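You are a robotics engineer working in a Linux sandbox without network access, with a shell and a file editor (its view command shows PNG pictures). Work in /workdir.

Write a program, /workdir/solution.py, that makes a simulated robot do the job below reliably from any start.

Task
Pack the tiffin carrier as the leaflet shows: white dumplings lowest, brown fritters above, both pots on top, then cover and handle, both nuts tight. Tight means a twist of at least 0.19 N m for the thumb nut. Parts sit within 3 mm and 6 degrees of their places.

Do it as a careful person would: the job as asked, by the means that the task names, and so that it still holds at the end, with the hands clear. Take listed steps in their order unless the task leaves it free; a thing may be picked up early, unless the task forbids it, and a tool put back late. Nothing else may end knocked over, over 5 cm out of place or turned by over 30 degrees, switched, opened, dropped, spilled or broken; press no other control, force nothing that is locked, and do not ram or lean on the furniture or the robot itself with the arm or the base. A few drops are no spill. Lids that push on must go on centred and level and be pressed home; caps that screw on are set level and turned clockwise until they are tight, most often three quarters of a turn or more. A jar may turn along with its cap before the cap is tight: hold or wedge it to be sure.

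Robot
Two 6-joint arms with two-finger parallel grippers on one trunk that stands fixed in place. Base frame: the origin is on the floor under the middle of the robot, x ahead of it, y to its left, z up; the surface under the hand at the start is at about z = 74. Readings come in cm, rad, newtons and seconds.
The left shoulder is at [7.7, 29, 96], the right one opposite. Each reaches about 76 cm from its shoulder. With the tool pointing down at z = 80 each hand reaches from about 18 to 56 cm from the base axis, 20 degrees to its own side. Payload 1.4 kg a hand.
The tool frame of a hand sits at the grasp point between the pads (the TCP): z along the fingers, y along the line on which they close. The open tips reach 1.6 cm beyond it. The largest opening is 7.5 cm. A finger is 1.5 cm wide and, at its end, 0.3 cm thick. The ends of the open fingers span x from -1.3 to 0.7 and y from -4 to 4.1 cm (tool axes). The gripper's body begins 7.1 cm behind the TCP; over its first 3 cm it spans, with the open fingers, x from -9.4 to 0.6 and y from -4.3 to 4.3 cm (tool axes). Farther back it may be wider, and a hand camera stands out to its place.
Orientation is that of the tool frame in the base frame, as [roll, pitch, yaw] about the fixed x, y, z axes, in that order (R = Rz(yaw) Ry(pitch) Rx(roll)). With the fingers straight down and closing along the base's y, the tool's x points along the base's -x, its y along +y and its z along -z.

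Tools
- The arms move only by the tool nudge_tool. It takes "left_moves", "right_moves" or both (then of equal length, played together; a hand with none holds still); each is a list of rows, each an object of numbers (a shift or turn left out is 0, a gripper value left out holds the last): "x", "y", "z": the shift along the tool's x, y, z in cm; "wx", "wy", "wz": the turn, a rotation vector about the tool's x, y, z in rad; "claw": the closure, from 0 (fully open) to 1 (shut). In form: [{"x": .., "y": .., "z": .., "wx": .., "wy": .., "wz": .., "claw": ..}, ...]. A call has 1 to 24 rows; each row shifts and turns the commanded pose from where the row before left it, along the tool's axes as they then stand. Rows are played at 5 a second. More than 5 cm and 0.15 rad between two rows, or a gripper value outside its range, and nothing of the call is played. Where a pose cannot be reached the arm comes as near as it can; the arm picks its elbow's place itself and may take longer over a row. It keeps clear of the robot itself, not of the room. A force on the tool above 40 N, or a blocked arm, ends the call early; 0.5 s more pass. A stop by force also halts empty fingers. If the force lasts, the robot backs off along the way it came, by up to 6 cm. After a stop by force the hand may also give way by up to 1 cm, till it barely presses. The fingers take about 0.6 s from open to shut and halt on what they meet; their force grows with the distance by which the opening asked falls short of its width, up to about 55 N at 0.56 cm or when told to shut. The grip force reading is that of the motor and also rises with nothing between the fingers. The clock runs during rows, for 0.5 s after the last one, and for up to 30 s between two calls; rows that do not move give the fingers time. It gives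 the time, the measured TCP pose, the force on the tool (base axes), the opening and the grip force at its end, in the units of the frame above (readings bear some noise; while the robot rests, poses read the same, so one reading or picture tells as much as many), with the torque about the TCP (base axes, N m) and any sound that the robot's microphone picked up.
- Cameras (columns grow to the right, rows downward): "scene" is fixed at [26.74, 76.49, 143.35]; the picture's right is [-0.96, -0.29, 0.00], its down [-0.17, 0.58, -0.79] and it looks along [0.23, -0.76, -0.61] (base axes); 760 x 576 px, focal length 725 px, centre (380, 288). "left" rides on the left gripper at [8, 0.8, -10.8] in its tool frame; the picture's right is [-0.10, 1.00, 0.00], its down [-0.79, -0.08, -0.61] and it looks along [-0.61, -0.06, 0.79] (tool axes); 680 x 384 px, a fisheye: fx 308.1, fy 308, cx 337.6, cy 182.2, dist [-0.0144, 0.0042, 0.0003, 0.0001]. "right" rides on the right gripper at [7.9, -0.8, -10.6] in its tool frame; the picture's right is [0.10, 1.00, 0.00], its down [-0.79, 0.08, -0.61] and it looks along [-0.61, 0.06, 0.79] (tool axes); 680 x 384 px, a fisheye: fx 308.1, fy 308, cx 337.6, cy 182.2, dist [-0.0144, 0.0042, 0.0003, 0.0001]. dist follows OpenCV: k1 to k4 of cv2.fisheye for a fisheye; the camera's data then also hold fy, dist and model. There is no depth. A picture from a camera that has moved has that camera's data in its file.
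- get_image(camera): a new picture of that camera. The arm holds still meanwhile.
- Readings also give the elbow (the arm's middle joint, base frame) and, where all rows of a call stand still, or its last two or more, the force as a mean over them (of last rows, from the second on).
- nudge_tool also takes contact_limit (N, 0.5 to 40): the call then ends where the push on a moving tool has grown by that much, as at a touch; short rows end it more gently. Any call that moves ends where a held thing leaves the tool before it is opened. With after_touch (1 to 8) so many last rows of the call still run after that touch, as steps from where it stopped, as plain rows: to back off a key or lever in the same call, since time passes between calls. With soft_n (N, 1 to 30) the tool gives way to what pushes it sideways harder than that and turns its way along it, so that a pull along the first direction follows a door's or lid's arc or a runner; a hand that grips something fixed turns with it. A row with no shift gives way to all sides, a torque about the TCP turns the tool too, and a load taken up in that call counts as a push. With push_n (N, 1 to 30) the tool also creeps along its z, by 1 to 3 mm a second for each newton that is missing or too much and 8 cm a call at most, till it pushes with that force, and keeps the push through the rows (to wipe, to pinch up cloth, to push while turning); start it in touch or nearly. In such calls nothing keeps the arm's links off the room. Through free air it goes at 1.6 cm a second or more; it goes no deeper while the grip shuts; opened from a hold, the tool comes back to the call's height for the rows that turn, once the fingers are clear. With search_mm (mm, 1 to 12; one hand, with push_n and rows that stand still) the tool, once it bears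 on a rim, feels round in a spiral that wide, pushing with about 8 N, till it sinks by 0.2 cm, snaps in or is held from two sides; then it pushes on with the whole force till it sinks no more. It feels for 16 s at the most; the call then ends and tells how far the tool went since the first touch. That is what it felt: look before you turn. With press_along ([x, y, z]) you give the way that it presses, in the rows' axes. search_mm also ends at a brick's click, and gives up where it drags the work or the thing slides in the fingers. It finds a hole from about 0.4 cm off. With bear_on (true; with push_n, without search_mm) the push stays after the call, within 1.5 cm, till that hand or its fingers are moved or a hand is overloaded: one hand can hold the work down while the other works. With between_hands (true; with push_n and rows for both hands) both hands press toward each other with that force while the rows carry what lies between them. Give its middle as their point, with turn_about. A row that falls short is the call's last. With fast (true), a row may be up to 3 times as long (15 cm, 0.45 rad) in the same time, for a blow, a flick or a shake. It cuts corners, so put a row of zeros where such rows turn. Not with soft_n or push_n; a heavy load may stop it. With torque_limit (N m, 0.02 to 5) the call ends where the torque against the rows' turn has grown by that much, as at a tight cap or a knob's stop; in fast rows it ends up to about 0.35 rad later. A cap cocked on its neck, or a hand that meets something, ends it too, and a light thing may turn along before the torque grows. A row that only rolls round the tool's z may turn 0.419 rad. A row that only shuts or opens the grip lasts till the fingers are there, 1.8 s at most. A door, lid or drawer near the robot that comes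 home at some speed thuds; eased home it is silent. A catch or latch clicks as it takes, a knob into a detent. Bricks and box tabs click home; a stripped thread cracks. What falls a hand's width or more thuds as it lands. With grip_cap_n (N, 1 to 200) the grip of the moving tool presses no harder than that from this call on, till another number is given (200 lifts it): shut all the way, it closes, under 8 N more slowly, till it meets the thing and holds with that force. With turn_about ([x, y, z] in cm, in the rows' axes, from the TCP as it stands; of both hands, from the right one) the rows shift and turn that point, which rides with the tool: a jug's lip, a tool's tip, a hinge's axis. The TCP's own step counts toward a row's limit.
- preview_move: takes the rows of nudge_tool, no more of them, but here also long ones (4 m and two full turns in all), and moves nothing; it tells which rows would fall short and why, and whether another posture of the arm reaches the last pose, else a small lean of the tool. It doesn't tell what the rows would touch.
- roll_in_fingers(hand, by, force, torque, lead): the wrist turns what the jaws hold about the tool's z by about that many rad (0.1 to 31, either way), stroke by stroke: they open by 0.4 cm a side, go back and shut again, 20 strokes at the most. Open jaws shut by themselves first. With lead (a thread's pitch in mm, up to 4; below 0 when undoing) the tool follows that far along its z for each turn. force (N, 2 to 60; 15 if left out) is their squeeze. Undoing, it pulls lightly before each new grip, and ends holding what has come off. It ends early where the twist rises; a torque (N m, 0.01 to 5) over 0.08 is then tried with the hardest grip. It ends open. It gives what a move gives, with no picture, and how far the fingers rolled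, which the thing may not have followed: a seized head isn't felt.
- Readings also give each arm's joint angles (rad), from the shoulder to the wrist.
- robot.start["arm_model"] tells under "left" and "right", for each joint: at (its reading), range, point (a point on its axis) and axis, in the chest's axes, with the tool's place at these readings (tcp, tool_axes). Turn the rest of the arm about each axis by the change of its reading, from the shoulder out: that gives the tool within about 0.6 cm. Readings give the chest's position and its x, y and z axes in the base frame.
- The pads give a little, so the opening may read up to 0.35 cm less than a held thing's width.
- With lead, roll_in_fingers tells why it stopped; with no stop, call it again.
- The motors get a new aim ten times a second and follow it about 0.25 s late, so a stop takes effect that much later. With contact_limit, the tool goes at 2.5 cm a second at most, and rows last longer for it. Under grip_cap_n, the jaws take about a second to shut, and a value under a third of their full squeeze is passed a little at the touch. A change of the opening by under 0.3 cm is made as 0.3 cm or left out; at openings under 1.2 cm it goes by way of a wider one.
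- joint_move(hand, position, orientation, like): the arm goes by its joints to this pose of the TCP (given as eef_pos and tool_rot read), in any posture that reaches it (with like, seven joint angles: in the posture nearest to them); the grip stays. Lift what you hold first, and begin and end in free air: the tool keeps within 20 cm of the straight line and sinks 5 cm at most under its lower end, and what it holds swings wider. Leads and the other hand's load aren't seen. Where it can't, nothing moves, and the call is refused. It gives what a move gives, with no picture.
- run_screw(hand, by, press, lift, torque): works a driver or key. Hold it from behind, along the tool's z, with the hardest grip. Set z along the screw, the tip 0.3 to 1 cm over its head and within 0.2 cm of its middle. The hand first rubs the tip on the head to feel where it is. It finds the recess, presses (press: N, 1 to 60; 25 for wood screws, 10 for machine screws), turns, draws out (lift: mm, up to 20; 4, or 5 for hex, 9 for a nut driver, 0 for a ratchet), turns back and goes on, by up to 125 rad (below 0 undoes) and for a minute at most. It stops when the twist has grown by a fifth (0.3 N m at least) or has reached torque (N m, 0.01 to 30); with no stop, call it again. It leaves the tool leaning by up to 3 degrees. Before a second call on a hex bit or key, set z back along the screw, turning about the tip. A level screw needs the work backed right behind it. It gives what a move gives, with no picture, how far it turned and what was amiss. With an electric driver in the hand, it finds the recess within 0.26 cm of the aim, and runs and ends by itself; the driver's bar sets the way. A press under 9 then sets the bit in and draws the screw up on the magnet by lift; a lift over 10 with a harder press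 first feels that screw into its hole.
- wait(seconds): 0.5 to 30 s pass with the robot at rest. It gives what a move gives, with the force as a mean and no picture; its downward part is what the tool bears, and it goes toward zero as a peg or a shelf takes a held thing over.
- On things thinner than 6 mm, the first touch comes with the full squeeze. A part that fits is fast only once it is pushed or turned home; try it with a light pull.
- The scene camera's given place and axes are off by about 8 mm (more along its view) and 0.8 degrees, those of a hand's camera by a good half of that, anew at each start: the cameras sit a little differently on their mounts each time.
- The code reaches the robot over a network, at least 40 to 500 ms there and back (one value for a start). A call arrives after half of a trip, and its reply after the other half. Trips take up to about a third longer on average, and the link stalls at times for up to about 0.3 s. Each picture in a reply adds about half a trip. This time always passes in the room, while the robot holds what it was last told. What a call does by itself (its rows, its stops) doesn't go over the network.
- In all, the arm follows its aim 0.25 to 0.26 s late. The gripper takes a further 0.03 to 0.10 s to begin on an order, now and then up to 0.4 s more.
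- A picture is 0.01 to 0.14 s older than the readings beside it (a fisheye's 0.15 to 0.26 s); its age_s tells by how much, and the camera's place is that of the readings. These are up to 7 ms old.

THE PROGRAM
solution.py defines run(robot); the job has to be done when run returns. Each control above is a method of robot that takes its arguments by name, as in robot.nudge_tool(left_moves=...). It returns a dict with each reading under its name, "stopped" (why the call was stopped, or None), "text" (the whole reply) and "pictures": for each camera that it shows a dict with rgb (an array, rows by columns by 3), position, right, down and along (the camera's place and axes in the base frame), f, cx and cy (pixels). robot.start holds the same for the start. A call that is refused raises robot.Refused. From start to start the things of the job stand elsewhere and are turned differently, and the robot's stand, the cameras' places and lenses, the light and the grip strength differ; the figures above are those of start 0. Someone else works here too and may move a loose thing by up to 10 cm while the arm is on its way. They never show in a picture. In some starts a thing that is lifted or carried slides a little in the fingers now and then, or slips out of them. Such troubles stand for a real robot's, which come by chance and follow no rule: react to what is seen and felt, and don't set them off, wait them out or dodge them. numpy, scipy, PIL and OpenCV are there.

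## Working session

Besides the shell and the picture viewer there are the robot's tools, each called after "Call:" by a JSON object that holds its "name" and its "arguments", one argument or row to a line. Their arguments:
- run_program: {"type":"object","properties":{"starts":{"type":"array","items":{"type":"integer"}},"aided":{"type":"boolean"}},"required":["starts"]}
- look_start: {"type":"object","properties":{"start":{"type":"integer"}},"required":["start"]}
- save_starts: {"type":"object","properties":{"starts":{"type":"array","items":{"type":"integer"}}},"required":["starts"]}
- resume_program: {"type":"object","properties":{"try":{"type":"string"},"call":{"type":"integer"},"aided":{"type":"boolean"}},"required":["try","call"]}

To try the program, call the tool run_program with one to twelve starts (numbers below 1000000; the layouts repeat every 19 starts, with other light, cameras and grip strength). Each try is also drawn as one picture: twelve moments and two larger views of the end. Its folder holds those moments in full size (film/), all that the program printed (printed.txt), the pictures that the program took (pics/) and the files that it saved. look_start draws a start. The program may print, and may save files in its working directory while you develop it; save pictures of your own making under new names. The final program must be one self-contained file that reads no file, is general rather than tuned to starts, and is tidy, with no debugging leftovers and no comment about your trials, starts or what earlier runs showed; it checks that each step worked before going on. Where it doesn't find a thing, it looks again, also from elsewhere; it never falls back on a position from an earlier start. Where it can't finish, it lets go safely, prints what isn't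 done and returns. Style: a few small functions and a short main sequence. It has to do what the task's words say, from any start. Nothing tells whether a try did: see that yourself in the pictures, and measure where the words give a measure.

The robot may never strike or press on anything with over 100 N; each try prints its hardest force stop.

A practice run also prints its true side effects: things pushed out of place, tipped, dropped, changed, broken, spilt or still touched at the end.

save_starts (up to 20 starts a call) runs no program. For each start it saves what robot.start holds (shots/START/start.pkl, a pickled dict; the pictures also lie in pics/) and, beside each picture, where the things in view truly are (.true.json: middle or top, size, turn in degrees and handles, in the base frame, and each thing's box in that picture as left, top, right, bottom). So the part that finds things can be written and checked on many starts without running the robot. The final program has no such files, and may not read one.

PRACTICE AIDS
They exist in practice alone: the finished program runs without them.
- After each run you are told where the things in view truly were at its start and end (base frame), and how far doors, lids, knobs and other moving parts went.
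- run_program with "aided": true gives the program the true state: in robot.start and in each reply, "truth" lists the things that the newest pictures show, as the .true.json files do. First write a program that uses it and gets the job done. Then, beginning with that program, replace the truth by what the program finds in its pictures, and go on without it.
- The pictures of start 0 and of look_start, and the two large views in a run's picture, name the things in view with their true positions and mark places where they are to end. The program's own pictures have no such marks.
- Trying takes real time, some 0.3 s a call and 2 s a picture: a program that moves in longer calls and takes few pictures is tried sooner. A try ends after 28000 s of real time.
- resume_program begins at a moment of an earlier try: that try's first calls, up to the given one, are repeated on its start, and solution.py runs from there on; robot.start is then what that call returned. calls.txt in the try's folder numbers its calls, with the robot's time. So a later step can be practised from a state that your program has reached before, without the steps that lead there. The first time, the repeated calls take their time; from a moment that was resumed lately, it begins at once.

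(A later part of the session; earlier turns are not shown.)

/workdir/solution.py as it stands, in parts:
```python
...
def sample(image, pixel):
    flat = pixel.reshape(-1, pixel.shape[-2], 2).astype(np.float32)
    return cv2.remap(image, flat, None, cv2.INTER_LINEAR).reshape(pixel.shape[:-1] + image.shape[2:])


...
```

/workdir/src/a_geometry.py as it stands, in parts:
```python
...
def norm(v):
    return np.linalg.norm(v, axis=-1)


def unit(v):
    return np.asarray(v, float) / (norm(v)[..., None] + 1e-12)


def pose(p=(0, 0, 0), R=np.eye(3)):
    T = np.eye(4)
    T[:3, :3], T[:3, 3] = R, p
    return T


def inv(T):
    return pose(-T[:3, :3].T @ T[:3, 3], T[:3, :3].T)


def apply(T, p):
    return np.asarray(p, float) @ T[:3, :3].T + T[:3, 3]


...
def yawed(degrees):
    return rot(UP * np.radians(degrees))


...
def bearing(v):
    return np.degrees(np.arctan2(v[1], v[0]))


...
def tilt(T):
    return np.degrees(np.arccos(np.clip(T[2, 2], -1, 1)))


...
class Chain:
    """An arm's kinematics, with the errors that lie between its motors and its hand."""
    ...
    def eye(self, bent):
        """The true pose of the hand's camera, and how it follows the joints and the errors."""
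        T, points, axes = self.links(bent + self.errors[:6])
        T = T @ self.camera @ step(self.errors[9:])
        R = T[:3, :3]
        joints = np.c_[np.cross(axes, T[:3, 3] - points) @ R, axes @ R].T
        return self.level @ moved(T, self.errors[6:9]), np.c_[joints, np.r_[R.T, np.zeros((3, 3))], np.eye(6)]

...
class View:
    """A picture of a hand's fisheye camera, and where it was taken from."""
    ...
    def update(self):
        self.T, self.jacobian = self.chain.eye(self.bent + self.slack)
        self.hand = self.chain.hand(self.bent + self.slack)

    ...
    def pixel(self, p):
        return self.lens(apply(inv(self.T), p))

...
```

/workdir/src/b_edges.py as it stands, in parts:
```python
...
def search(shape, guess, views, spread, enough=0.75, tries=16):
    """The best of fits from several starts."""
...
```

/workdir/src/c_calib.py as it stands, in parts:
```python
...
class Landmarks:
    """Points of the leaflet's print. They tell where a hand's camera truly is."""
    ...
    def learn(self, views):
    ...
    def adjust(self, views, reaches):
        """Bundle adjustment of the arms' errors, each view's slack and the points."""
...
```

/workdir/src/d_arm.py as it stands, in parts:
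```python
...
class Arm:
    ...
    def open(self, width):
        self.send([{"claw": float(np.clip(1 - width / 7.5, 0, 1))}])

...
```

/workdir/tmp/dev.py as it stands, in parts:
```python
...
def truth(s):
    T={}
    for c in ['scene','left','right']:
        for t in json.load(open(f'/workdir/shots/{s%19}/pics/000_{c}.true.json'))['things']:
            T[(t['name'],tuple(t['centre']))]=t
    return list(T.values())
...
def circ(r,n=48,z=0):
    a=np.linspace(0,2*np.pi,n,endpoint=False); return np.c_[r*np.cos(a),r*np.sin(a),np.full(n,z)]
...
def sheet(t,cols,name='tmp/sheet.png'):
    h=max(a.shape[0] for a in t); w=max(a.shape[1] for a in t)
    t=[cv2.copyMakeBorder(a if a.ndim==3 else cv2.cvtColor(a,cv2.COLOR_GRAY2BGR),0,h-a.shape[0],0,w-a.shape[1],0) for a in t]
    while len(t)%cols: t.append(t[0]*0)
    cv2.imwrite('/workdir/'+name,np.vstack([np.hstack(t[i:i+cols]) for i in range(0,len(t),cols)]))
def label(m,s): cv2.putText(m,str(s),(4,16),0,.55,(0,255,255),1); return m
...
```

Call:
{"name": "run_program", "arguments": {
  "starts": [0,2,3,5,6,8,11,12,13,14,16,18],
  "aided": true
}}

```text
start 0: the program ran to its end; ended at 131 s after 89 calls; force stops 0; side effects: none; picture: runs/042_start0/film.png
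truly, at the start (base frame, cm): tiffin carrier middle [65.3, -10.2, 82.5], turned -83.0 degrees; four-well tier middle [70.2, 28.3, 77.4], turned -128.0 degrees; rice dumpling middle [50.7, 2.0, 76.4], turned 171.0 degrees; rice dumpling middle [48.7, -6.4, 76.4], turned -90.0 degrees; rice dumpling middle [51.7, -13.1, 76.4], turned 3.0 degrees; rice dumpling middle [48.7, -19.2, 76.4], turned -90.0 degrees; four-well tier middle [46.2, 24.5, 77.5], turned -86.0 degrees; unniyappam fritter middle [39.7, 1.5, 76.4], turned 55.0 degrees; unniyappam fritter middle [42.3, -6.4, 76.4], turned -90.0 degrees; unniyappam fritter middle [42.3, -12.8, 76.4], turned -90.0 degrees; unniyappam fritter middle [39.7, -18.2, 76.4], turned 85.0 degrees; two-well tier middle [67.1, -50.5, 77.5], turned -131.0 degrees; chutney pot middle [68.8, 9.4, 77.0], turned -74.0 degrees; chutney pot middle [58.3, 5.4, 76.5], turned -28.0 degrees; carrier cover middle [42.8, -45.3, 76.4], turned 105.0 degrees; carrying handle middle [60.1, -30.3, 78.0], turned 0.0 degrees
truly, at the end (base frame, cm): tiffin carrier middle [65.3, -10.2, 82.5], turned -83.0 degrees; four-well tier middle [70.2, 28.3, 77.4], turned -128.0 degrees; rice dumpling middle [50.7, 2.0, 76.4], turned 171.0 degrees; rice dumpling middle [48.7, -6.4, 76.4], turned -90.0 degrees; rice dumpling middle [51.7, -13.1, 76.4], turned 3.0 degrees; rice dumpling middle [48.7, -19.2, 76.4], turned -90.0 degrees; four-well tier middle [46.2, 24.5, 77.5], turned -86.0 degrees; unniyappam fritter middle [39.7, 1.5, 76.4], turned 55.0 degrees; unniyappam fritter middle [42.3, -6.4, 76.4], turned -90.0 degrees; unniyappam fritter middle [42.3, -12.8, 76.4], turned -90.0 degrees; unniyappam fritter middle [39.7, -18.2, 76.4], turned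 85.0 degrees; two-well tier middle [67.1, -50.5, 77.5], turned -131.0 degrees; chutney pot middle [68.8, 9.4, 77.0], turned -74.0 degrees; chutney pot middle [58.3, 5.4, 76.5], turned -28.0 degrees; carrier cover middle [42.8, -45.3, 76.4], turned 105.0 degrees; carrying handle middle [60.1, -30.3, 78.0], turned 0.0 degrees

start 2: the program ran to its end; ended at 145 s after 96 calls; force stops 0; side effects: none; picture: runs/042_start2/film.png
truly, at the start (base frame, cm): tiffin carrier middle [51.5, 3.7, 82.5], turned -89.0 degrees; four-well tier middle [55.8, 38.1, 77.5], turned -16.0 degrees; rice dumpling middle [38.4, 10.7, 76.4], turned 112.0 degrees; rice dumpling middle [39.2, 5.2, 76.4], turned 174.0 degrees; rice dumpling middle [36.5, -0.7, 76.4], turned 146.0 degrees; rice dumpling middle [37.0, -7.6, 76.4], turned 95.0 degrees; four-well tier middle [35.6, 35.6, 77.5], turned -92.0 degrees; unniyappam fritter middle [29.0, 6.7, 76.4], turned 84.0 degrees; unniyappam fritter middle [31.0, 1.7, 76.4], turned -89.0 degrees; unniyappam fritter middle [29.3, -4.0, 76.4], turned 35.0 degrees; unniyappam fritter middle [31.3, -11.1, 76.4], turned -89.0 degrees; two-well tier middle [59.5, -42.1, 77.5], turned -122.0 degrees; chutney pot middle [55.5, 24.6, 77.0], turned 7.0 degrees; chutney pot middle [45.4, 20.1, 77.0], turned -92.0 degrees; carrier cover middle [32.5, -41.0, 76.4], turned 141.0 degrees; carrying handle middle [46.9, -18.5, 78.0], turned -27.0 degrees
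truly, at the end (base frame, cm): tiffin carrier middle [51.5, 3.7, 82.5], turned -89.0 degrees; four-well tier middle [55.8, 38.1, 77.5], turned -16.0 degrees; rice dumpling middle [38.4, 10.7, 76.4], turned 112.0 degrees; rice dumpling middle [39.2, 5.2, 76.4], turned 174.0 degrees; rice dumpling middle [36.5, -0.7, 76.4], turned 146.0 degrees; rice dumpling middle [37.0, -7.6, 76.4], turned 95.0 degrees; four-well tier middle [35.6, 35.6, 77.5], turned -92.0 degrees; unniyappam fritter middle [29.0, 6.7, 76.4], turned 84.0 degrees; unniyappam fritter middle [31.0, 1.7, 76.4], turned -89.0 degrees; unniyappam fritter middle [29.3, -4.0, 76.4], turned 35.0 degrees; unniyappam fritter middle [31.3, -11.1, 76.4], turned -89.0 degrees; two-well tier middle [59.5, -42.1, 77.5], turned -122.0 degrees; chutney pot middle [45.4, 20.1, 77.0], turned -92.0 degrees; carrier cover middle [32.5, -41.0, 76.4], turned 141.0 degrees; carrying handle middle [46.9, -18.5, 78.0], turned -27.0 degrees; thumb nut middle [39.3, 19.6, 76.0], turned -31.0 degrees

start 3: the program ran to its end; ended at 134 s after 96 calls; force stops 0; side effects: none; picture: runs/042_start3/film.png
truly, at the start (base frame, cm): tiffin carrier middle [51.1, -13.9, 82.5], turned -92.0 degrees; four-well tier middle [53.1, 23.3, 77.5], turned -50.0 degrees; rice dumpling middle [31.9, 1.3, 75.7], turned 169.0 degrees; rice dumpling middle [31.8, -11.1, 76.4], turned -104.0 degrees; rice dumpling middle [33.7, -17.7, 76.4], turned -90.0 degrees; rice dumpling middle [32.1, -26.4, 76.4], turned 148.0 degrees; four-well tier middle [28.0, 27.8, 77.5], turned -147.0 degrees; unniyappam fritter middle [26.0, -3.1, 76.4], turned -63.0 degrees; unniyappam fritter middle [24.3, -11.1, 76.4], turned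 -54.0 degrees; unniyappam fritter middle [25.2, -20.4, 76.4], turned -144.0 degrees; unniyappam fritter middle [24.8, -30.5, 75.6], turned -20.0 degrees; two-well tier middle [47.3, -51.5, 77.5], turned -92.0 degrees; chutney pot middle [35.0, 12.2, 77.0], turned -73.0 degrees; chutney pot middle [38.9, 4.1, 77.0], turned 168.0 degrees; carrier cover middle [31.0, -50.9, 76.4], turned -92.0 degrees; carrying handle middle [44.7, -36.2, 78.0], turned -2.0 degrees
truly, at the end (base frame, cm): tiffin carrier middle [51.1, -13.9, 82.5], turned -92.0 degrees; four-well tier middle [53.1, 23.3, 77.5], turned -50.0 degrees; rice dumpling middle [31.9, 1.3, 75.7], turned 169.0 degrees; rice dumpling middle [31.8, -11.1, 76.4], turned -104.0 degrees; rice dumpling middle [33.7, -17.7, 76.4], turned -90.0 degrees; rice dumpling middle [32.1, -26.4, 76.4], turned 148.0 degrees; four-well tier middle [28.0, 27.8, 77.5], turned -147.0 degrees; unniyappam fritter middle [26.0, -3.1, 76.4], turned -63.0 degrees; unniyappam fritter middle [24.3, -11.1, 76.4], turned -54.0 degrees; unniyappam fritter middle [25.2, -20.4, 76.4], turned -144.0 degrees; unniyappam fritter middle [24.8, -30.5, 75.6], turned -20.0 degrees; two-well tier middle [47.3, -51.5, 77.5], turned -92.0 degrees; chutney pot middle [35.0, 12.2, 77.0], turned -73.0 degrees; chutney pot middle [38.9, 4.1, 77.0], turned 168.0 degrees; carrier cover middle [31.0, -50.9, 76.4], turned -92.0 degrees; carrying handle middle [44.7, -36.2, 78.0], turned -2.0 degrees

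start 5: the program ran to its end; ended at 145 s after 94 calls; force stops 0; side effects: none; picture: runs/042_start5/film.png
truly, at the start (base frame, cm): tiffin carrier middle [57.0, -10.7, 82.5], turned -90.0 degrees; four-well tier middle [63.5, 33.5, 77.5], turned 127.0 degrees; rice dumpling middle [45.0, 1.9, 76.4], turned -159.0 degrees; rice dumpling middle [44.2, -7.5, 76.4], turned -100.0 degrees; rice dumpling middle [42.8, -12.5, 76.4], turned -90.0 degrees; rice dumpling middle [42.8, -18.9, 76.4], turned -90.0 degrees; four-well tier middle [35.6, 32.1, 77.5], turned -67.0 degrees; unniyappam fritter middle [35.5, 1.1, 76.4], turned -85.0 degrees; unniyappam fritter middle [36.4, -6.2, 76.4], turned -90.0 degrees; unniyappam fritter middle [36.4, -12.6, 76.4], turned -90.0 degrees; unniyappam fritter middle [36.4, -19.0, 76.4], turned -90.0 degrees; two-well tier middle [61.3, -42.6, 77.5], turned -86.0 degrees; chutney pot middle [66.4, 10.5, 76.7], turned -164.0 degrees; chutney pot middle [46.1, 14.4, 77.0], turned -170.0 degrees; carrier cover middle [38.4, -44.6, 76.4], turned -145.0 degrees; carrying handle middle [55.6, -26.9, 78.0], turned -163.0 degrees
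truly, at the end (base frame, cm): tiffin carrier middle [57.0, -10.7, 82.5], turned -90.0 degrees; four-well tier middle [63.5, 33.5, 77.5], turned 127.0 degrees; rice dumpling middle [45.0, 1.9, 76.4], turned -159.0 degrees; rice dumpling middle [44.2, -7.5, 76.4], turned -100.0 degrees; rice dumpling middle [42.8, -12.5, 76.4], turned -90.0 degrees; rice dumpling middle [42.8, -18.9, 76.4], turned -90.0 degrees; four-well tier middle [35.6, 32.1, 77.5], turned -67.0 degrees; unniyappam fritter middle [35.5, 1.1, 76.4], turned -85.0 degrees; unniyappam fritter middle [36.4, -6.2, 76.4], turned -90.0 degrees; unniyappam fritter middle [36.4, -12.6, 76.4], turned -90.0 degrees; unniyappam fritter middle [36.4, -19.0, 76.4], turned -90.0 degrees; two-well tier middle [61.3, -42.6, 77.5], turned -86.0 degrees; chutney pot middle [66.4, 10.5, 76.7], turned -164.0 degrees; chutney pot middle [46.1, 14.4, 77.0], turned -170.0 degrees; carrier cover middle [38.4, -44.6, 76.4], turned -145.0 degrees; carrying handle middle [55.6, -26.9, 78.0], turned -163.0 degrees

start 6: the program ran to its end; ended at 134 s after 96 calls; force stops 0; side effects: none; picture: runs/042_start6/film.png
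truly, at the start (base frame, cm): tiffin carrier middle [65.0, -6.9, 82.5], turned -84.0 degrees; four-well tier middle [68.6, 31.1, 77.5], turned -118.0 degrees; rice dumpling middle [52.1, 4.5, 76.4], turned 78.0 degrees; rice dumpling middle [52.1, -1.8, 76.4], turned -111.0 degrees; rice dumpling middle [50.2, -10.8, 76.4], turned -94.0 degrees; rice dumpling middle [50.4, -18.0, 76.4], turned -94.0 degrees; four-well tier middle [42.2, 33.1, 77.5], turned -99.0 degrees; unniyappam fritter middle [45.5, 1.6, 76.4], turned -94.0 degrees; unniyappam fritter middle [45.0, -4.8, 76.4], turned -94.0 degrees; unniyappam fritter middle [44.6, -11.1, 76.4], turned -94.0 degrees; unniyappam fritter middle [44.1, -17.5, 76.4], turned -94.0 degrees; two-well tier middle [66.1, -51.3, 77.5], turned -6.0 degrees; chutney pot middle [70.9, 15.2, 77.0], turned 178.0 degrees; chutney pot middle [60.3, 12.0, 77.0], turned -116.0 degrees; carrier cover middle [44.3, -51.6, 76.4], turned 163.0 degrees; carrying handle middle [55.5, -31.4, 78.0], turned 155.0 degrees
truly, at the end (base frame, cm): tiffin carrier middle [65.0, -6.9, 82.5], turned -84.0 degrees; four-well tier middle [68.6, 31.1, 77.5], turned -118.0 degrees; rice dumpling middle [52.1, 4.5, 76.4], turned 78.0 degrees; rice dumpling middle [52.1, -1.8, 76.4], turned -111.0 degrees; rice dumpling middle [50.2, -10.8, 76.4], turned -94.0 degrees; rice dumpling middle [50.4, -18.0, 76.4], turned -94.0 degrees; four-well tier middle [42.2, 33.1, 77.5], turned -99.0 degrees; unniyappam fritter middle [45.5, 1.6, 76.4], turned -94.0 degrees; unniyappam fritter middle [45.0, -4.8, 76.4], turned -94.0 degrees; unniyappam fritter middle [44.6, -11.1, 76.4], turned -94.0 degrees; unniyappam fritter middle [44.1, -17.5, 76.4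], turned -94.0 degrees; two-well tier middle [66.1, -51.3, 77.5], turned -6.0 degrees; chutney pot middle [70.9, 15.2, 77.0], turned 178.0 degrees; chutney pot middle [60.3, 12.0, 77.0], turned -116.0 degrees; carrier cover middle [44.3, -51.6, 76.4], turned 163.0 degrees; carrying handle middle [55.5, -31.4, 78.0], turned 155.0 degrees

start 8: the program ran to its end; ended at 126 s after 92 calls; force stops 0; side effects: none; picture: runs/042_start8/film.png
truly, at the start (base frame, cm): tiffin carrier middle [66.6, -10.8, 82.5], turned -87.0 degrees; four-well tier middle [73.8, 24.1, 77.4], turned 68.0 degrees; rice dumpling middle [52.4, -2.2, 76.4], turned -159.0 degrees; rice dumpling middle [53.1, -11.9, 76.4], turned -88.0 degrees; rice dumpling middle [53.4, -18.3, 76.4], turned -88.0 degrees; rice dumpling middle [53.7, -24.7, 76.4], turned -88.0 degrees; four-well tier middle [45.6, 29.9, 77.5], turned -101.0 degrees; unniyappam fritter middle [46.4, -5.7, 76.4], turned -88.0 degrees; unniyappam fritter middle [46.7, -12.1, 76.4], turned -88.0 degrees; unniyappam fritter middle [44.3, -20.1, 76.4], turned -173.0 degrees; unniyappam fritter middle [46.0, -27.7, 76.4], turned -134.0 degrees; two-well tier middle [71.1, -55.0, 77.5], turned 22.0 degrees; chutney pot middle [72.3, 7.5, 77.0], turned 80.0 degrees; chutney pot middle [52.4, 13.6, 77.0], turned 37.0 degrees; carrier cover middle [50.4, -52.3, 76.4], turned -86.0 degrees; carrying handle middle [50.9, -37.9, 78.0], turned -178.0 degrees
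truly, at the end (base frame, cm): tiffin carrier middle [66.6, -10.8, 82.5], turned -87.0 degrees; four-well tier middle [73.8, 24.1, 77.4], turned 68.0 degrees; rice dumpling middle [52.4, -2.2, 76.4], turned -159.0 degrees; rice dumpling middle [53.1, -11.9, 76.4], turned -88.0 degrees; rice dumpling middle [53.4, -18.3, 76.4], turned -88.0 degrees; rice dumpling middle [53.7, -24.7, 76.4], turned -88.0 degrees; four-well tier middle [45.6, 29.9, 77.5], turned -101.0 degrees; unniyappam fritter middle [46.4, -5.7, 76.4], turned -88.0 degrees; unniyappam fritter middle [46.7, -12.1, 76.4], turned -88.0 degrees; unniyappam fritter middle [44.3, -20.1, 76.4], turned -173.0 degrees; unniyappam fritter middle [46.0, -27.7, 76.4], turned -134.0 degrees; two-well tier middle [71.1, -55.0, 77.5], turned 22.0 degrees; chutney pot middle [72.3, 7.5, 77.0], turned 80.0 degrees; chutney pot middle [52.4, 13.6, 77.0], turned 37.0 degrees; carrier cover middle [50.4, -52.3, 76.4], turned -86.0 degrees; carrying handle middle [50.9, -37.9, 78.0], turned -178.0 degrees

start 11: the program ran to its end; ended at 142 s after 94 calls; force stops 0; side effects: none; picture: runs/042_start11/film.png
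truly, at the start (base frame, cm): tiffin carrier middle [65.3, -15.4, 82.5], turned -89.0 degrees; four-well tier middle [69.0, 29.7, 77.5], turned -177.0 degrees; rice dumpling middle [48.5, -3.9, 76.4], turned -83.0 degrees; rice dumpling middle [51.8, -9.8, 76.4], turned -50.0 degrees; rice dumpling middle [49.9, -16.6, 76.4], turned -83.0 degrees; rice dumpling middle [50.6, -23.0, 76.4], turned -83.0 degrees; four-well tier middle [46.4, 29.3, 77.5], turned 105.0 degrees; unniyappam fritter middle [42.1, -4.6, 76.4], turned -83.0 degrees; unniyappam fritter middle [43.0, -12.0, 76.4], turned -3.0 degrees; unniyappam fritter middle [43.6, -17.3, 76.4], turned -83.0 degrees; unniyappam fritter middle [43.6, -26.4, 76.4], turned 76.0 degrees; two-well tier middle [70.9, -48.9, 77.4], turned -150.0 degrees; chutney pot middle [62.6, 12.1, 77.0], turned 154.0 degrees; chutney pot middle [52.5, 6.1, 77.0], turned -59.0 degrees; carrier cover middle [43.6, -57.9, 76.4], turned -111.0 degrees; carrying handle middle [58.1, -35.2, 78.0], turned 6.0 degrees
truly, at the end (base frame, cm): tiffin carrier middle [65.3, -15.4, 82.5], turned -89.0 degrees; four-well tier middle [69.0, 29.7, 77.5], turned -177.0 degrees; rice dumpling middle [48.5, -3.9, 76.4], turned -83.0 degrees; rice dumpling middle [51.8, -9.8, 76.4], turned -50.0 degrees; rice dumpling middle [49.9, -16.6, 76.4], turned -83.0 degrees; rice dumpling middle [50.6, -23.0, 76.4], turned -83.0 degrees; four-well tier middle [46.4, 29.3, 77.5], turned 105.0 degrees; unniyappam fritter middle [42.1, -4.6, 76.4], turned -83.0 degrees; unniyappam fritter middle [43.0, -12.0, 76.4], turned -3.0 degrees; unniyappam fritter middle [43.6, -17.3, 76.4], turned -83.0 degrees; unniyappam fritter middle [43.6, -26.4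, 76.4], turned 76.0 degrees; two-well tier middle [70.9, -48.9, 77.4], turned -150.0 degrees; chutney pot middle [62.6, 12.1, 77.0], turned 154.0 degrees; chutney pot middle [52.5, 6.1, 77.0], turned -59.0 degrees; carrier cover middle [43.6, -57.9, 76.4], turned -111.0 degrees; carrying handle middle [58.1, -35.2, 78.0], turned 6.0 degrees

start 12: the program ran to its end; ended at 152 s after 90 calls; force stops 0; side effects: none; picture: runs/042_start12/film.png
truly, at the start (base frame, cm): tiffin carrier middle [65.0, -13.0, 82.5], turned -87.0 degrees; four-well tier middle [70.5, 24.6, 77.5], turned 169.0 degrees; rice dumpling middle [49.2, -6.2, 76.4], turned -85.0 degrees; rice dumpling middle [49.8, -12.6, 76.4], turned -85.0 degrees; rice dumpling middle [50.4, -18.9, 76.4], turned -85.0 degrees; rice dumpling middle [50.9, -25.3, 76.4], turned -85.0 degrees; four-well tier middle [42.7, 26.7, 77.5], turned -129.0 degrees; unniyappam fritter middle [39.6, 3.1, 75.6], turned 125.0 degrees; unniyappam fritter middle [43.4, -13.1, 76.4], turned -85.0 degrees; unniyappam fritter middle [44.0, -19.5, 76.4], turned -85.0 degrees; unniyappam fritter middle [37.0, -27.6, 75.7], turned 23.0 degrees; two-well tier middle [70.8, -52.3, 77.5], turned 43.0 degrees; chutney pot middle [64.1, 6.8, 77.0], turned 123.0 degrees; chutney pot middle [56.5, 8.6, 77.0], turned -92.0 degrees; carrier cover middle [43.6, -53.9, 76.4], turned 35.0 degrees; carrying handle middle [54.7, -35.3, 78.0], turned 174.0 degrees
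truly, at the end (base frame, cm): tiffin carrier middle [65.0, -13.0, 82.5], turned -87.0 degrees; four-well tier middle [70.5, 24.6, 77.5], turned 169.0 degrees; rice dumpling middle [49.2, -6.2, 76.4], turned -85.0 degrees; rice dumpling middle [49.8, -12.6, 76.4], turned -85.0 degrees; rice dumpling middle [50.4, -18.9, 76.4], turned -85.0 degrees; rice dumpling middle [50.9, -25.3, 76.4], turned -85.0 degrees; four-well tier middle [42.7, 26.7, 77.5], turned -129.0 degrees; unniyappam fritter middle [39.6, 3.1, 75.6], turned 125.0 degrees; unniyappam fritter middle [43.4, -13.1, 76.4], turned -85.0 degrees; unniyappam fritter middle [44.0, -19.5, 76.4], turned -85.0 degrees; unniyappam fritter middle [37.0, -27.6, 75.7], turned 23.0 degrees; two-well tier middle [70.8, -52.3, 77.5], turned 43.0 degrees; chutney pot middle [64.1, 6.8, 77.0], turned 123.0 degrees; chutney pot middle [56.5, 8.6, 77.0], turned -92.0 degrees; carrier cover middle [43.6, -53.9, 76.4], turned 35.0 degrees; carrying handle middle [54.7, -35.3, 78.0], turned 174.0 degrees

start 13: the program ran to its end; ended at 139 s after 93 calls; force stops 0; side effects: none; picture: runs/042_start13/film.png
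truly, at the start (base frame, cm): tiffin carrier middle [54.5, -7.7, 82.5], turned -90.0 degrees; four-well tier middle [58.1, 31.0, 77.5], turned -50.0 degrees; rice dumpling middle [38.9, 7.4, 76.4], turned 12.0 degrees; rice dumpling middle [39.5, 1.9, 76.4], turned 163.0 degrees; rice dumpling middle [38.4, -8.6, 76.4], turned -21.0 degrees; rice dumpling middle [38.7, -14.2, 76.4], turned -90.0 degrees; four-well tier middle [38.1, 31.0, 77.5], turned -93.0 degrees; unniyappam fritter middle [31.2, 5.1, 76.4], turned 92.0 degrees; unniyappam fritter middle [32.3, -1.4, 76.4], turned -90.0 degrees; unniyappam fritter middle [29.3, -8.1, 76.4], turned 123.0 degrees; unniyappam fritter middle [31.1, -14.4, 76.4], turned 165.0 degrees; two-well tier middle [54.0, -43.2, 77.5], turned -82.0 degrees; chutney pot middle [60.9, 9.6, 76.5], turned -91.0 degrees; chutney pot middle [33.1, 17.9, 77.0], turned -96.0 degrees; carrier cover middle [33.5, -37.9, 76.4], turned 179.0 degrees; carrying handle middle [49.7, -24.2, 78.0], turned -3.0 degrees
truly, at the end (base frame, cm): tiffin carrier middle [54.5, -7.7, 82.5], turned -90.0 degrees; four-well tier middle [58.1, 31.0, 77.5], turned -50.0 degrees; rice dumpling middle [38.9, 7.4, 76.4], turned 12.0 degrees; rice dumpling middle [39.5, 1.9, 76.4], turned 163.0 degrees; rice dumpling middle [38.4, -8.6, 76.4], turned -21.0 degrees; rice dumpling middle [38.7, -14.2, 76.4], turned -90.0 degrees; four-well tier middle [38.1, 31.0, 77.5], turned -93.0 degrees; unniyappam fritter middle [31.2, 5.1, 76.4], turned 92.0 degrees; unniyappam fritter middle [32.3, -1.4, 76.4], turned -90.0 degrees; unniyappam fritter middle [29.3, -8.1, 76.4], turned 123.0 degrees; unniyappam fritter middle [31.1, -14.4, 76.4], turned 165.0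 degrees; two-well tier middle [54.0, -43.2, 77.5], turned -82.0 degrees; chutney pot middle [60.9, 9.6, 76.5], turned -91.0 degrees; chutney pot middle [33.1, 17.9, 77.0], turned -96.0 degrees; carrier cover middle [33.5, -37.9, 76.4], turned 179.0 degrees; carrying handle middle [49.7, -24.2, 78.0], turned -3.0 degrees

start 14: the program ran to its end; ended at 153 s after 96 calls; force stops 0; side effects: none; picture: runs/042_start14/film.png
truly, at the start (base frame, cm): tiffin carrier middle [53.2, -12.1, 82.5], turned -95.0 degrees; four-well tier middle [52.0, 30.8, 77.5], turned -92.0 degrees; rice dumpling middle [38.4, 5.7, 75.6], turned 44.0 degrees; rice dumpling middle [39.5, -9.1, 76.4], turned -81.0 degrees; rice dumpling middle [37.8, -16.4, 76.4], turned -91.0 degrees; rice dumpling middle [39.5, -22.6, 76.4], turned -6.0 degrees; four-well tier middle [36.0, 27.3, 77.5], turned -93.0 degrees; unniyappam fritter middle [31.6, -2.3, 76.4], turned -61.0 degrees; unniyappam fritter middle [31.5, -9.9, 76.4], turned -91.0 degrees; unniyappam fritter middle [31.4, -16.3, 76.4], turned -91.0 degrees; unniyappam fritter middle [31.3, -22.7, 76.4], turned -91.0 degrees; two-well tier middle [60.6, -52.2, 77.3], turned -20.0 degrees; chutney pot middle [54.8, 8.6, 77.0], turned -165.0 degrees; chutney pot middle [43.6, 7.1, 76.6], turned 1.0 degrees; carrier cover middle [31.9, -51.9, 76.4], turned 127.0 degrees; carrying handle middle [49.5, -32.4, 78.0], turned -2.0 degrees
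truly, at the end (base frame, cm): tiffin carrier middle [53.2, -12.1, 82.5], turned -95.0 degrees; four-well tier middle [52.0, 30.8, 77.5], turned -92.0 degrees; rice dumpling middle [38.4, 5.7, 75.6], turned 44.0 degrees; rice dumpling middle [39.5, -9.1, 76.4], turned -81.0 degrees; rice dumpling middle [37.8, -16.4, 76.4], turned -91.0 degrees; rice dumpling middle [39.5, -22.6, 76.4], turned -6.0 degrees; four-well tier middle [36.0, 27.3, 77.5], turned -93.0 degrees; unniyappam fritter middle [31.6, -2.3, 76.4], turned -61.0 degrees; unniyappam fritter middle [31.5, -9.9, 76.4], turned -91.0 degrees; unniyappam fritter middle [31.4, -16.3, 76.4], turned -91.0 degrees; unniyappam fritter middle [31.3, -22.7, 76.4], turned -91.0 degrees; two-well tier middle [60.6, -52.2, 77.3], turned -20.0 degrees; chutney pot middle [54.8, 8.6, 77.0], turned -165.0 degrees; chutney pot middle [43.6, 7.1, 76.6], turned 1.0 degrees; carrier cover middle [31.9, -51.9, 76.4], turned 127.0 degrees; carrying handle middle [49.5, -32.4, 78.0], turned -2.0 degrees

start 16: the program ran to its end; ended at 136 s after 95 calls; force stops 0; side effects: none; picture: runs/042_start16/film.png
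truly, at the start (base frame, cm): tiffin carrier middle [57.4, -8.2, 82.5], turned -85.0 degrees; four-well tier middle [63.4, 22.7, 77.5], turned 177.0 degrees; rice dumpling middle [41.7, 1.2, 76.4], turned 96.0 degrees; rice dumpling middle [43.0, -5.1, 76.4], turned -90.0 degrees; rice dumpling middle [42.6, -9.9, 76.4], turned -4.0 degrees; rice dumpling middle [53.1, -20.2, 75.7], turned -75.0 degrees; four-well tier middle [44.1, 25.7, 77.5], turned -89.0 degrees; unniyappam fritter middle [36.6, 1.3, 76.4], turned -90.0 degrees; unniyappam fritter middle [35.7, -7.5, 76.4], turned 151.0 degrees; unniyappam fritter middle [35.4, -13.8, 76.4], turned 102.0 degrees; unniyappam fritter middle [33.7, -19.9, 76.4], turned -104.0 degrees; two-well tier middle [61.6, -50.8, 77.5], turned 128.0 degrees; chutney pot middle [60.8, 8.5, 77.0], turned 78.0 degrees; chutney pot middle [43.1, 9.3, 77.0], turned 97.0 degrees; carrier cover middle [41.9, -47.2, 76.4], turned -87.0 degrees; carrying handle middle [54.3, -31.3, 78.0], turned 3.0 degrees
truly, at the end (base frame, cm): tiffin carrier middle [57.4, -8.2, 82.5], turned -85.0 degrees; four-well tier middle [63.4, 22.7, 77.5], turned 177.0 degrees; rice dumpling middle [41.7, 1.2, 76.4], turned 96.0 degrees; rice dumpling middle [43.0, -5.1, 76.4], turned -90.0 degrees; rice dumpling middle [42.6, -9.9, 76.4], turned -4.0 degrees; rice dumpling middle [53.1, -20.2, 75.7], turned -75.0 degrees; four-well tier middle [44.1, 25.7, 77.5], turned -89.0 degrees; unniyappam fritter middle [36.6, 1.3, 76.4], turned -90.0 degrees; unniyappam fritter middle [35.7, -7.5, 76.4], turned 151.0 degrees; unniyappam fritter middle [35.4, -13.8, 76.4], turned 102.0 degrees; unniyappam fritter middle [33.7, -19.9, 76.4], turned -104.0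 degrees; two-well tier middle [61.6, -50.8, 77.5], turned 128.0 degrees; chutney pot middle [60.8, 8.5, 77.0], turned 78.0 degrees; chutney pot middle [43.1, 9.3, 77.0], turned 97.0 degrees; carrier cover middle [41.9, -47.2, 76.4], turned -87.0 degrees; carrying handle middle [54.3, -31.3, 78.0], turned 3.0 degrees

start 18: the program ran to its end; ended at 152 s after 94 calls; force stops 0; side effects: none; picture: runs/042_start18/film.png
truly, at the start (base frame, cm): tiffin carrier middle [54.4, -7.6, 82.5], turned -101.0 degrees; four-well tier middle [56.5, 33.7, 77.5], turned -92.0 degrees; rice dumpling middle [39.8, -2.9, 76.4], turned 34.0 degrees; rice dumpling middle [38.3, -8.5, 76.4], turned -84.0 degrees; rice dumpling middle [41.0, -14.0, 76.4], turned 176.0 degrees; rice dumpling middle [39.9, -23.2, 76.4], turned 72.0 degrees; four-well tier middle [35.4, 28.2, 77.5], turned 104.0 degrees; unniyappam fritter middle [28.9, 0.0, 76.4], turned -163.0 degrees; unniyappam fritter middle [31.9, -9.1, 76.4], turned -84.0 degrees; unniyappam fritter middle [32.6, -15.5, 76.4], turned -84.0 degrees; unniyappam fritter middle [31.1, -22.5, 76.4], turned -160.0 degrees; two-well tier middle [59.5, -50.1, 77.5], turned 177.0 degrees; chutney pot middle [38.0, 9.0, 77.0], turned -175.0 degrees; chutney pot middle [44.5, 10.0, 77.0], turned 88.0 degrees; carrier cover middle [31.9, -52.2, 76.4], turned 142.0 degrees; carrying handle middle [43.4, -35.6, 78.0], turned -170.0 degrees
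truly, at the end (base frame, cm): tiffin carrier middle [54.4, -7.6, 82.5], turned -101.0 degrees; four-well tier middle [56.5, 33.7, 77.5], turned -92.0 degrees; rice dumpling middle [39.8, -2.9, 76.4], turned 34.0 degrees; rice dumpling middle [38.3, -8.5, 76.4], turned -84.0 degrees; rice dumpling middle [41.0, -14.0, 76.4], turned 176.0 degrees; rice dumpling middle [39.9, -23.2, 76.4], turned 72.0 degrees; four-well tier middle [35.4, 28.2, 77.5], turned 104.0 degrees; unniyappam fritter middle [28.9, 0.0, 76.4], turned -163.0 degrees; unniyappam fritter middle [31.9, -9.1, 76.4], turned -84.0 degrees; unniyappam fritter middle [32.6, -15.5, 76.4], turned -84.0 degrees; unniyappam fritter middle [31.1, -22.5, 76.4], turned -160.0 degrees; two-well tier middle [59.5, -50.1, 77.5], turned 177.0 degrees; chutney pot middle [38.0, 9.0, 77.0], turned -175.0 degrees; chutney pot middle [44.5, 10.0, 77.0], turned 88.0 degrees; carrier cover middle [31.9, -52.2, 76.4], turned 142.0 degrees; carrying handle middle [43.4, -35.6, 78.0], turned -170.0 degrees
```

```bash
cd /workdir; cat >> tmp/dev.py <<'EOF'
SURV=[0,2,3,5,6,8,11,12,13,14,16,18]
def survey_views(s,run='042'):
    st,raw=pickle.load(open(f'/workdir/runs/{run}_start{s}/survey.pkl','rb'))
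    ch={k:Chain(st,k) for k in('left','right')}; V=[]
    for r in raw: v=View(r['pic'],ch[r['side']],r['bent'],r['opening']); v.side=r['side']; v.truth=r['truth']; V.append(v)
    return ch,V
def calibrated(s):
    ch,V=survey_views(s); E,S,P=pickle.load(open(f'/workdir/tmp/cal/{s}.pkl','rb'))
    for k in ch: ch[k].errors=E[k]; ch[k].level=E.get('level',np.eye(4))
    for v,x in zip(V,S): v.slack=x; v.update()
    return ch,V,P
def all_truth(s,V):
    T={(t['name'],tuple(t['centre'])):t for t in truth(s)}
    for v in V:
        for t in v.truth:
            if not any(k[0]==t['name'] and norm(np.array(k[1])-t['centre'])<.5 for k in T): T[(t['name'],tuple(t['centre']))]=t
    return list(T.values())
EOF
mkdir -p tmp/cal; cat > tmp/t37.py <<'EOF'
exec(open('tmp/dev.py').read())
for s in eval(sys.argv[1]):
    ch,V=survey_views(s); t0=time.time()
    M=Landmarks(np.array([70.,-10,74])); M.learn(V); t1=time.time(); M.adjust(V,[50,30,20,10,5,3,2,1,1,.7,.7,.7])
    res=[np.median(norm(v.pixel(M.points[i])-p)) for v,i,p in M.seen if len(i)]
    used={id(v) for v,i,p in M.seen if len(i)>10}
    tr=[t for t in truth(s) if t['name'].startswith('tiff')][0]
    T0=pose(tr['centre'],yawed(tr['yaw']))@pose([0,0,-8.55])
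    vs=[v for v in V if norm(v.T[:3,3]-T0[:3,3])<42]
    T,sh=search(carrier_outline,T0,vs,[1,1,1,2,2,5])
    lev=pose(np.r_[T[:2,3],74],yawed(bearing(T[:3,0])))@inv(T)
    print(s,len(M.points),''.join('x' if id(v) in used else '.' for v in V),np.round([np.median(res),max(res)],2),f'{t1-t0:.1f} {time.time()-t1:.1f}s',T[:3,3]-T0[:3,3],round(tilt(T),2),round(sh,2),M.points.min(0).round(),M.points.max(0).round())
    print('    ',[(t['centre'],t['yaw'],t['tilt']) for t in all_truth(s,V) if 'nut' in t['name'] and 'chut' not in t['name']])
    pickle.dump(({k:c.errors for k,c in ch.items()}|{'level':lev},[v.slack for v in V],apply(lev,M.points)),open(f'tmp/cal/{s}.pkl','wb'))
EOF
(python3 tmp/t37.py "SURV[:6]" > tmp/o1.txt &  python3 tmp/t37.py "SURV[6:]" > tmp/o2.txt; wait); cat tmp/o1.txt tmp/o2.txt; grep -h -i -E "trouble|stop|short" runs/042*/out.txt | head
```

```text
0 806 xxxxxxxxxxxxx.x.xxxxxxxxxx [0.16 0.23] 3.6 1.0s [-1.85  0.05  0.37] 0.8 0.93 [ 75. -32.  74.] [ 92.  10. 101.]
     []
2 939 xxxxxxxxxxxxx.xxxxxxxxxxxx [0.18 0.22] 3.8 1.8s [ 0.39  0.25 -0.87] 1.21 0.9 [ 65. -24.  75.] [81. 16. 99.]
     []
3 796 xxxxxxxxxxxxxxxxxxxxxxxxxx [0.18 0.22] 4.0 1.5s [ 0.41  0.73 -0.53] 0.67 0.92 [ 63. -41.  75.] [ 78.   0. 100.]
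     []
5 1054 xxxxxxxxxxxxx.xxxxxxxxxxxx [0.18 0.24] 3.7 1.5s [-0.97 -0.01 -0.47] 0.96 0.9 [ 70. -32.  73.] [ 86.   9. 100.]
     []
6 991 xxxxxxxxxxxxx.x.xxxxxxxxxx [0.15 0.23] 3.6 2.5s [-2.31  0.08  0.15] 1.6 0.67 [ 74. -35.  74.] [ 92.   8. 100.]
     []
8 818 xxxxxxxxxxxxx.xxxxxxxxxxxx [0.16 0.27] 3.3 2.3s [-2.7  -0.01  3.7 ] 0.82 0.55 [ 74. -37.  75.] [ 92.  26. 100.]
     []
11 1024 xxxxxxxxxxxxx.x.xxxxxxxxxx [0.17 0.26] 4.6 0.5s [-1.12  0.34 -0.42] 0.8 0.93 [ 74. -31.  74.] [ 92.  12. 100.]
     []
12 883 xxxxxxxxxxxxx.xxxxxxxxxxxx [0.16 0.23] 4.3 1.9s [-0.69  1.22 -0.72] 0.7 0.95 [ 75. -47.  73.] [90. 11. 99.]
     []
13 1001 xxxxxxxxxxxxx.xxxxxxxxxxxx [0.18 0.25] 4.6 1.8s [ 0.39  0.44 -0.3 ] 0.77 0.93 [ 67. -29.  74.] [ 84.  13. 100.]
     []
14 1002 xxxxxxxxxxxxx.xxxxxxxxxxxx [0.2  0.23] 3.9 1.0s [0.19 0.34 0.15] 0.54 0.9 [ 67. -30.  74.] [ 85.  12. 100.]
     []
16 1030 xxxxxxxxxxxxx.xxxxxxxxxxxx [0.17 0.22] 3.9 1.0s [-0.84  0.4  -1.12] 1.09 0.91 [ 71. -29.  73.] [88. 13. 99.]
     []
18 1167 xxxxxxxxxxxxx.xxxxxxxxxxxx [0.17 0.23] 4.5 1.0s [0.81 0.1  0.19] 0.65 0.92 [ 66. -21.  75.] [ 82.  20. 100.]
     []
```

```bash
cd /workdir; cat > tmp/t38.py <<'EOF'
exec(open('tmp/dev.py').read())
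t=[]
for s in SURV:
    ch,V,P=calibrated(s)
    x,y=np.meshgrid(np.arange(86,14,-.25),np.arange(54,-74,-.25),indexing='ij'); G=np.stack([x,y,0*x+76.6],-1)
    I=[];W=[]
    for v in V:
        px=v.pixel(G).astype(np.float32); d=v.T[:3,3]-G
        w=cv2.remap(v.mask,px,None,cv2.INTER_NEAREST)*(unit(d)[...,2]**2*900/(d*d).sum(-1))**3
        I.append(cv2.remap(v.rgb,px,None,cv2.INTER_LINEAR)); W.append(w)
    I=np.array(I);W=np.array(W)
    m=(I*W[...,None]).sum(0)/(W.sum(0)[...,None]+1e-9)
    t.append(label(np.ascontiguousarray(m[...,::-1].astype(np.uint8)),s))
sheet(t,3)
EOF
python3 tmp/t38.py
```

```text
(no output)
```

View /workdir/tmp/sheet.png

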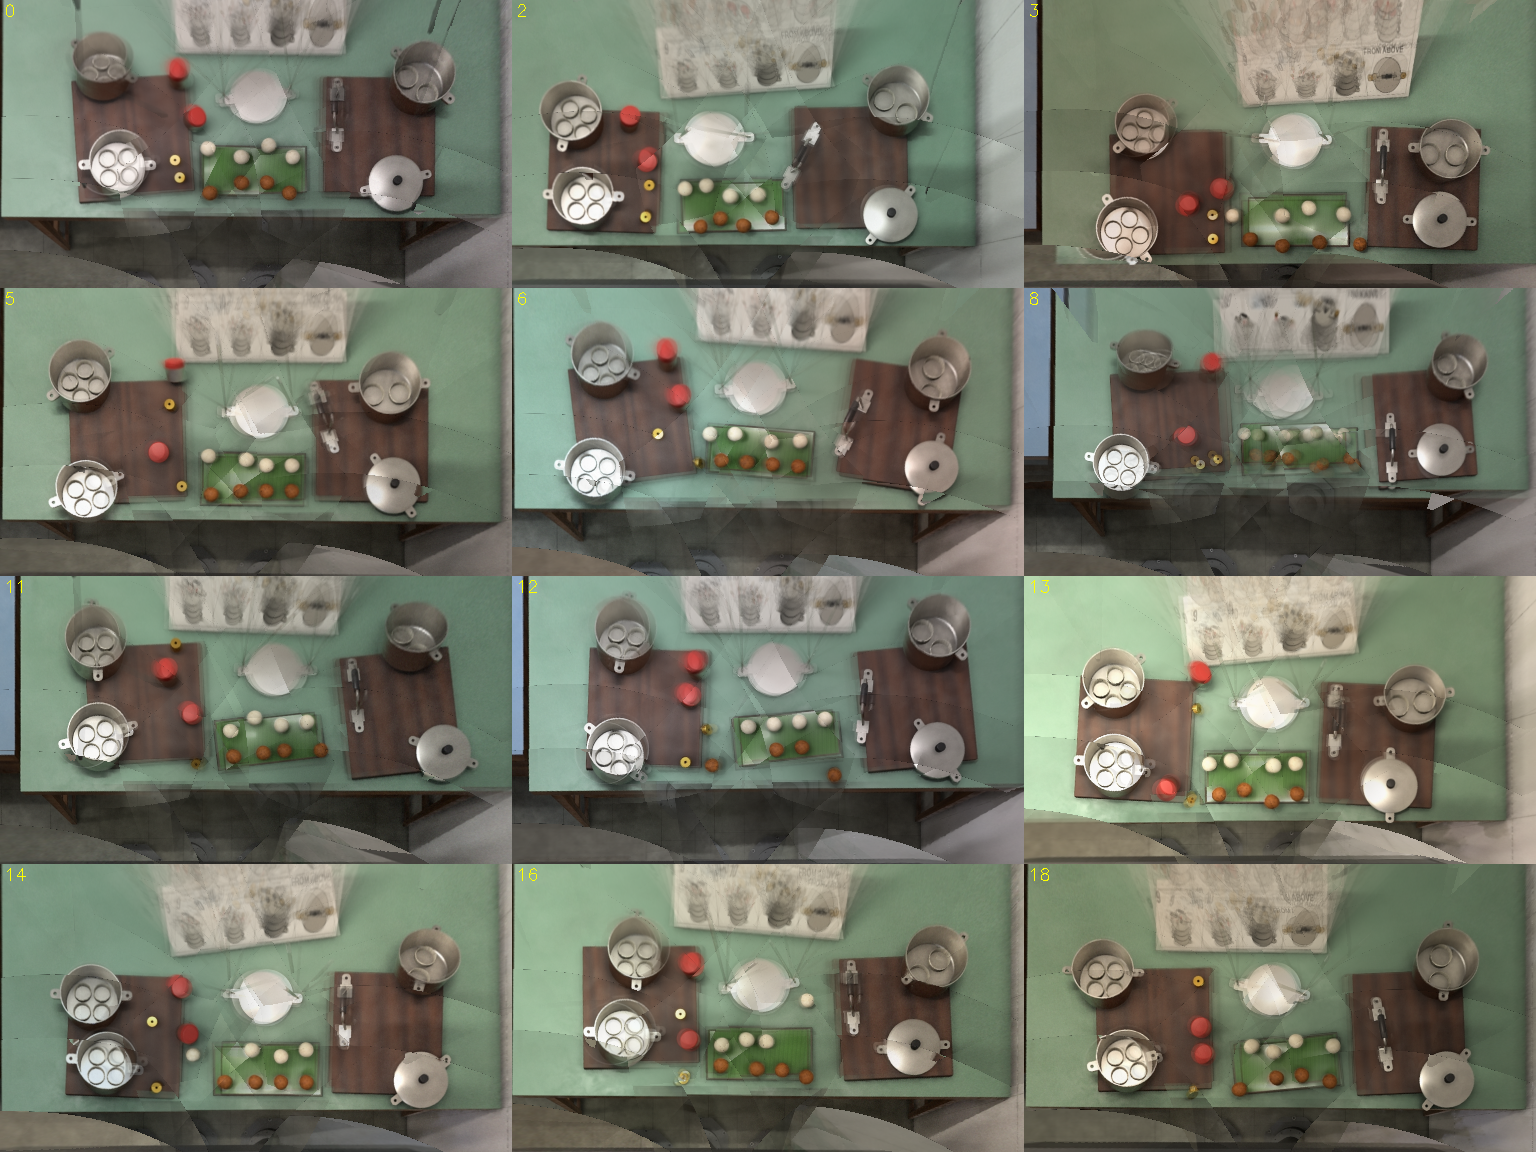

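```bash
cd /workdir; for d in runs/042_start*; do echo $d $(stat -c %y $d/solution.py 2>/dev/null | cut -c12-19) $(ls -tr --time-style=full-iso -l $d/pics | sed -n 2p | cut -d' ' -f7- | grep -o '[0-9][0-9]:[0-9][0-9]:[0-9][0-9]') $(stat -c %y $d/survey.pkl | cut -c12-19); done; ls runs/042_start0 runs/042_start0/pics | head -30; free -m
cat > tmp/t39.py <<'EOF'
exec(open('tmp/dev.py').read())
import collections
D=collections.defaultdict(list)
for s in SURV:
    if s in(6,8): continue
    ch,V,P=calibrated(s); TR=truth(s); c=[t for t in TR if t['name'].startswith('tiff')][0]
    T,_=search(carrier_outline,pose(c['centre'],yawed(c['yaw']))@pose([0,0,-8.55]),[v for v in V if norm(v.T[:3,3]-c['centre'])<38],[1,1,.1,.1,.1,3]); off=np.r_[T[:2,3]-c['centre'][:2],0]
    for side in ch:
        vs=[v for v in V if v.side==side]
        paper=[]
        for v in vs:
            px=v.pixel(P+[0,.6,0]); ok=sample(v.mask,px[None])[0]>0
            if ok.sum()>100:
                c_=sample(v.rgb,px[None])[0][ok].astype(float); paper.append(np.median(c_[c_.sum(1)>np.percentile(c_.sum(1),70)],0))
        w=np.median(paper,0); D['paper'].append(w); D['papersd'].append(np.std(paper,0))
        for t in TR:
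            p=np.array(t['centre'])+off+[0,0,{'chut':1.7}.get(t['name'][:4],0)]
            if t['name'][:4] not in('rice','unni','chut'): continue
            for v in vs:
                px=v.pixel(p+circ(.7,12))
                if sample(v.mask,px[None]).all() and norm(v.T[:3,3]-p)<40 and unit(v.T[:3,3]-p)[2]>.55: D[t['name'][:4]].append(np.median(sample(v.rgb,px[None])[0],0)/w)
        for name,p in (('table',np.array(c['centre'])+off+[-9,0,-8.5]),('board',np.array([t for t in TR if t['name'].startswith('carry')][0]['centre'])+off+[0,-5,-2.8]),('disc',np.array(c['centre'])+off+[0,0,-8]),('bar',np.array([t for t in TR if t['name'].startswith('carry')][0]['centre'])+off+[0,0,2])):
            for v in vs:
                px=v.pixel(p+circ(.3,12))
                if sample(v.mask,px[None]).all() and norm(v.T[:3,3]-p)<40 and unit(v.T[:3,3]-p)[2]>.55: D[name].append(np.median(sample(v.rgb,px[None])[0],0)/w)
print(np.array(D.pop('paper')).round().tolist(),np.array(D.pop('papersd')).mean(0))
for k,c in D.items():
    c=np.array(c)+.03; f=np.c_[np.log(c[:,0]/c[:,1]),np.log(c[:,1]/c[:,2]),c.max(1)]
    print(k,len(c),np.percentile(f,[2,10,50,90,98],axis=0).T.round(2).tolist())
EOF
python3 tmp/t39.py
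```

```text
runs/042_start0 03:30:06 00:00:00 03:32:55
runs/042_start11 03:30:10 00:00:00 03:33:08
runs/042_start12 03:30:09 00:00:00 03:33:12
runs/042_start13 03:30:07 00:00:00 03:33:02
runs/042_start14 03:30:46 00:00:00 03:34:06
runs/042_start16 03:30:49 00:00:00 03:34:04
runs/042_start18 03:30:48 00:00:00 03:34:08
runs/042_start2 03:30:46 00:00:00 03:34:01
runs/042_start3 03:29:36 00:00:00 03:32:25
runs/042_start5 03:29:36 00:00:00 03:32:29
runs/042_start6 03:29:35 00:00:00 03:32:19
runs/042_start8 03:29:34 00:00:00 03:32:11
runs/042_start0:
calls.txt
film
film.png
out.txt
pics
printed.txt
solution.py
survey.pkl
trace.txt

runs/042_start0/pics:
000_left.json
000_left.png
000_right.json
000_right.png
000_scene.json
000_scene.png
005_right.json
005_right.png
009_right.json
009_right.png
014_right.json
014_right.png
017_right.json
017_right.png
021_right.json
021_right.png
024_right.json
024_right.png
               total        used        free      shared  buff/cache   available
Mem:            3984         326        3179          13         705        3657
Swap:              0           0           0
[[220.0, 210.0, 204.0], [199.0, 190.0, 186.0], [193.0, 186.0, 172.0], [192.0, 195.0, 184.0], [183.0, 160.0, 141.0], [207.0, 195.0, 178.0], [216.0, 206.0, 192.0], [207.0, 196.0, 181.0], [213.0, 208.0, 193.0], [186.0, 185.0, 175.0], [226.0, 224.0, 218.0], [200.0, 193.0, 189.0], [255.0, 255.0, 242.0], [218.0, 202.0, 177.0], [184.0, 184.0, 175.0], [234.0, 222.0, 203.0], [217.0, 215.0, 195.0], [219.0, 207.0, 186.0], [206.0, 190.0, 166.0], [192.0, 183.0, 164.0]] [12.13 11.9  11.37]
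rice 185 [[0.0, 0.02, 0.03, 0.04, 0.04], [0.05, 0.07, 0.08, 0.1, 0.12], [0.86, 0.91, 1.03, 1.14, 1.23]]
unni 137 [[0.43, 0.44, 0.46, 0.48, 0.48], [0.47, 0.5, 0.53, 0.59, 0.62], [0.54, 0.57, 0.65, 0.77, 0.82]]
chut 104 [[0.57, 0.64, 0.88, 1.02, 1.07], [-0.02, -0.0, 0.02, 0.07, 0.08], [0.73, 0.83, 0.96, 1.03, 1.06]]
table 44 [[-0.22, -0.21, -0.18, -0.15, -0.14], [0.05, 0.06, 0.09, 0.12, 0.17], [0.58, 0.61, 0.75, 0.86, 0.92]]
disc 45 [[-0.06, -0.05, 0.01, 0.02, 0.04], [-0.11, -0.09, -0.0, 0.01, 0.06], [0.76, 0.79, 1.03, 1.44, 1.58]]
board 10 [[0.14, 0.15, 0.22, 0.23, 0.26], [0.01, 0.01, 0.09, 0.1, 0.12], [0.32, 0.37, 0.43, 0.51, 0.53]]
bar 33 [[-0.03, -0.03, -0.01, 0.01, 0.02], [-0.05, -0.05, -0.04, -0.02, 0.01], [0.28, 0.29, 0.37, 0.45, 0.54]]
```

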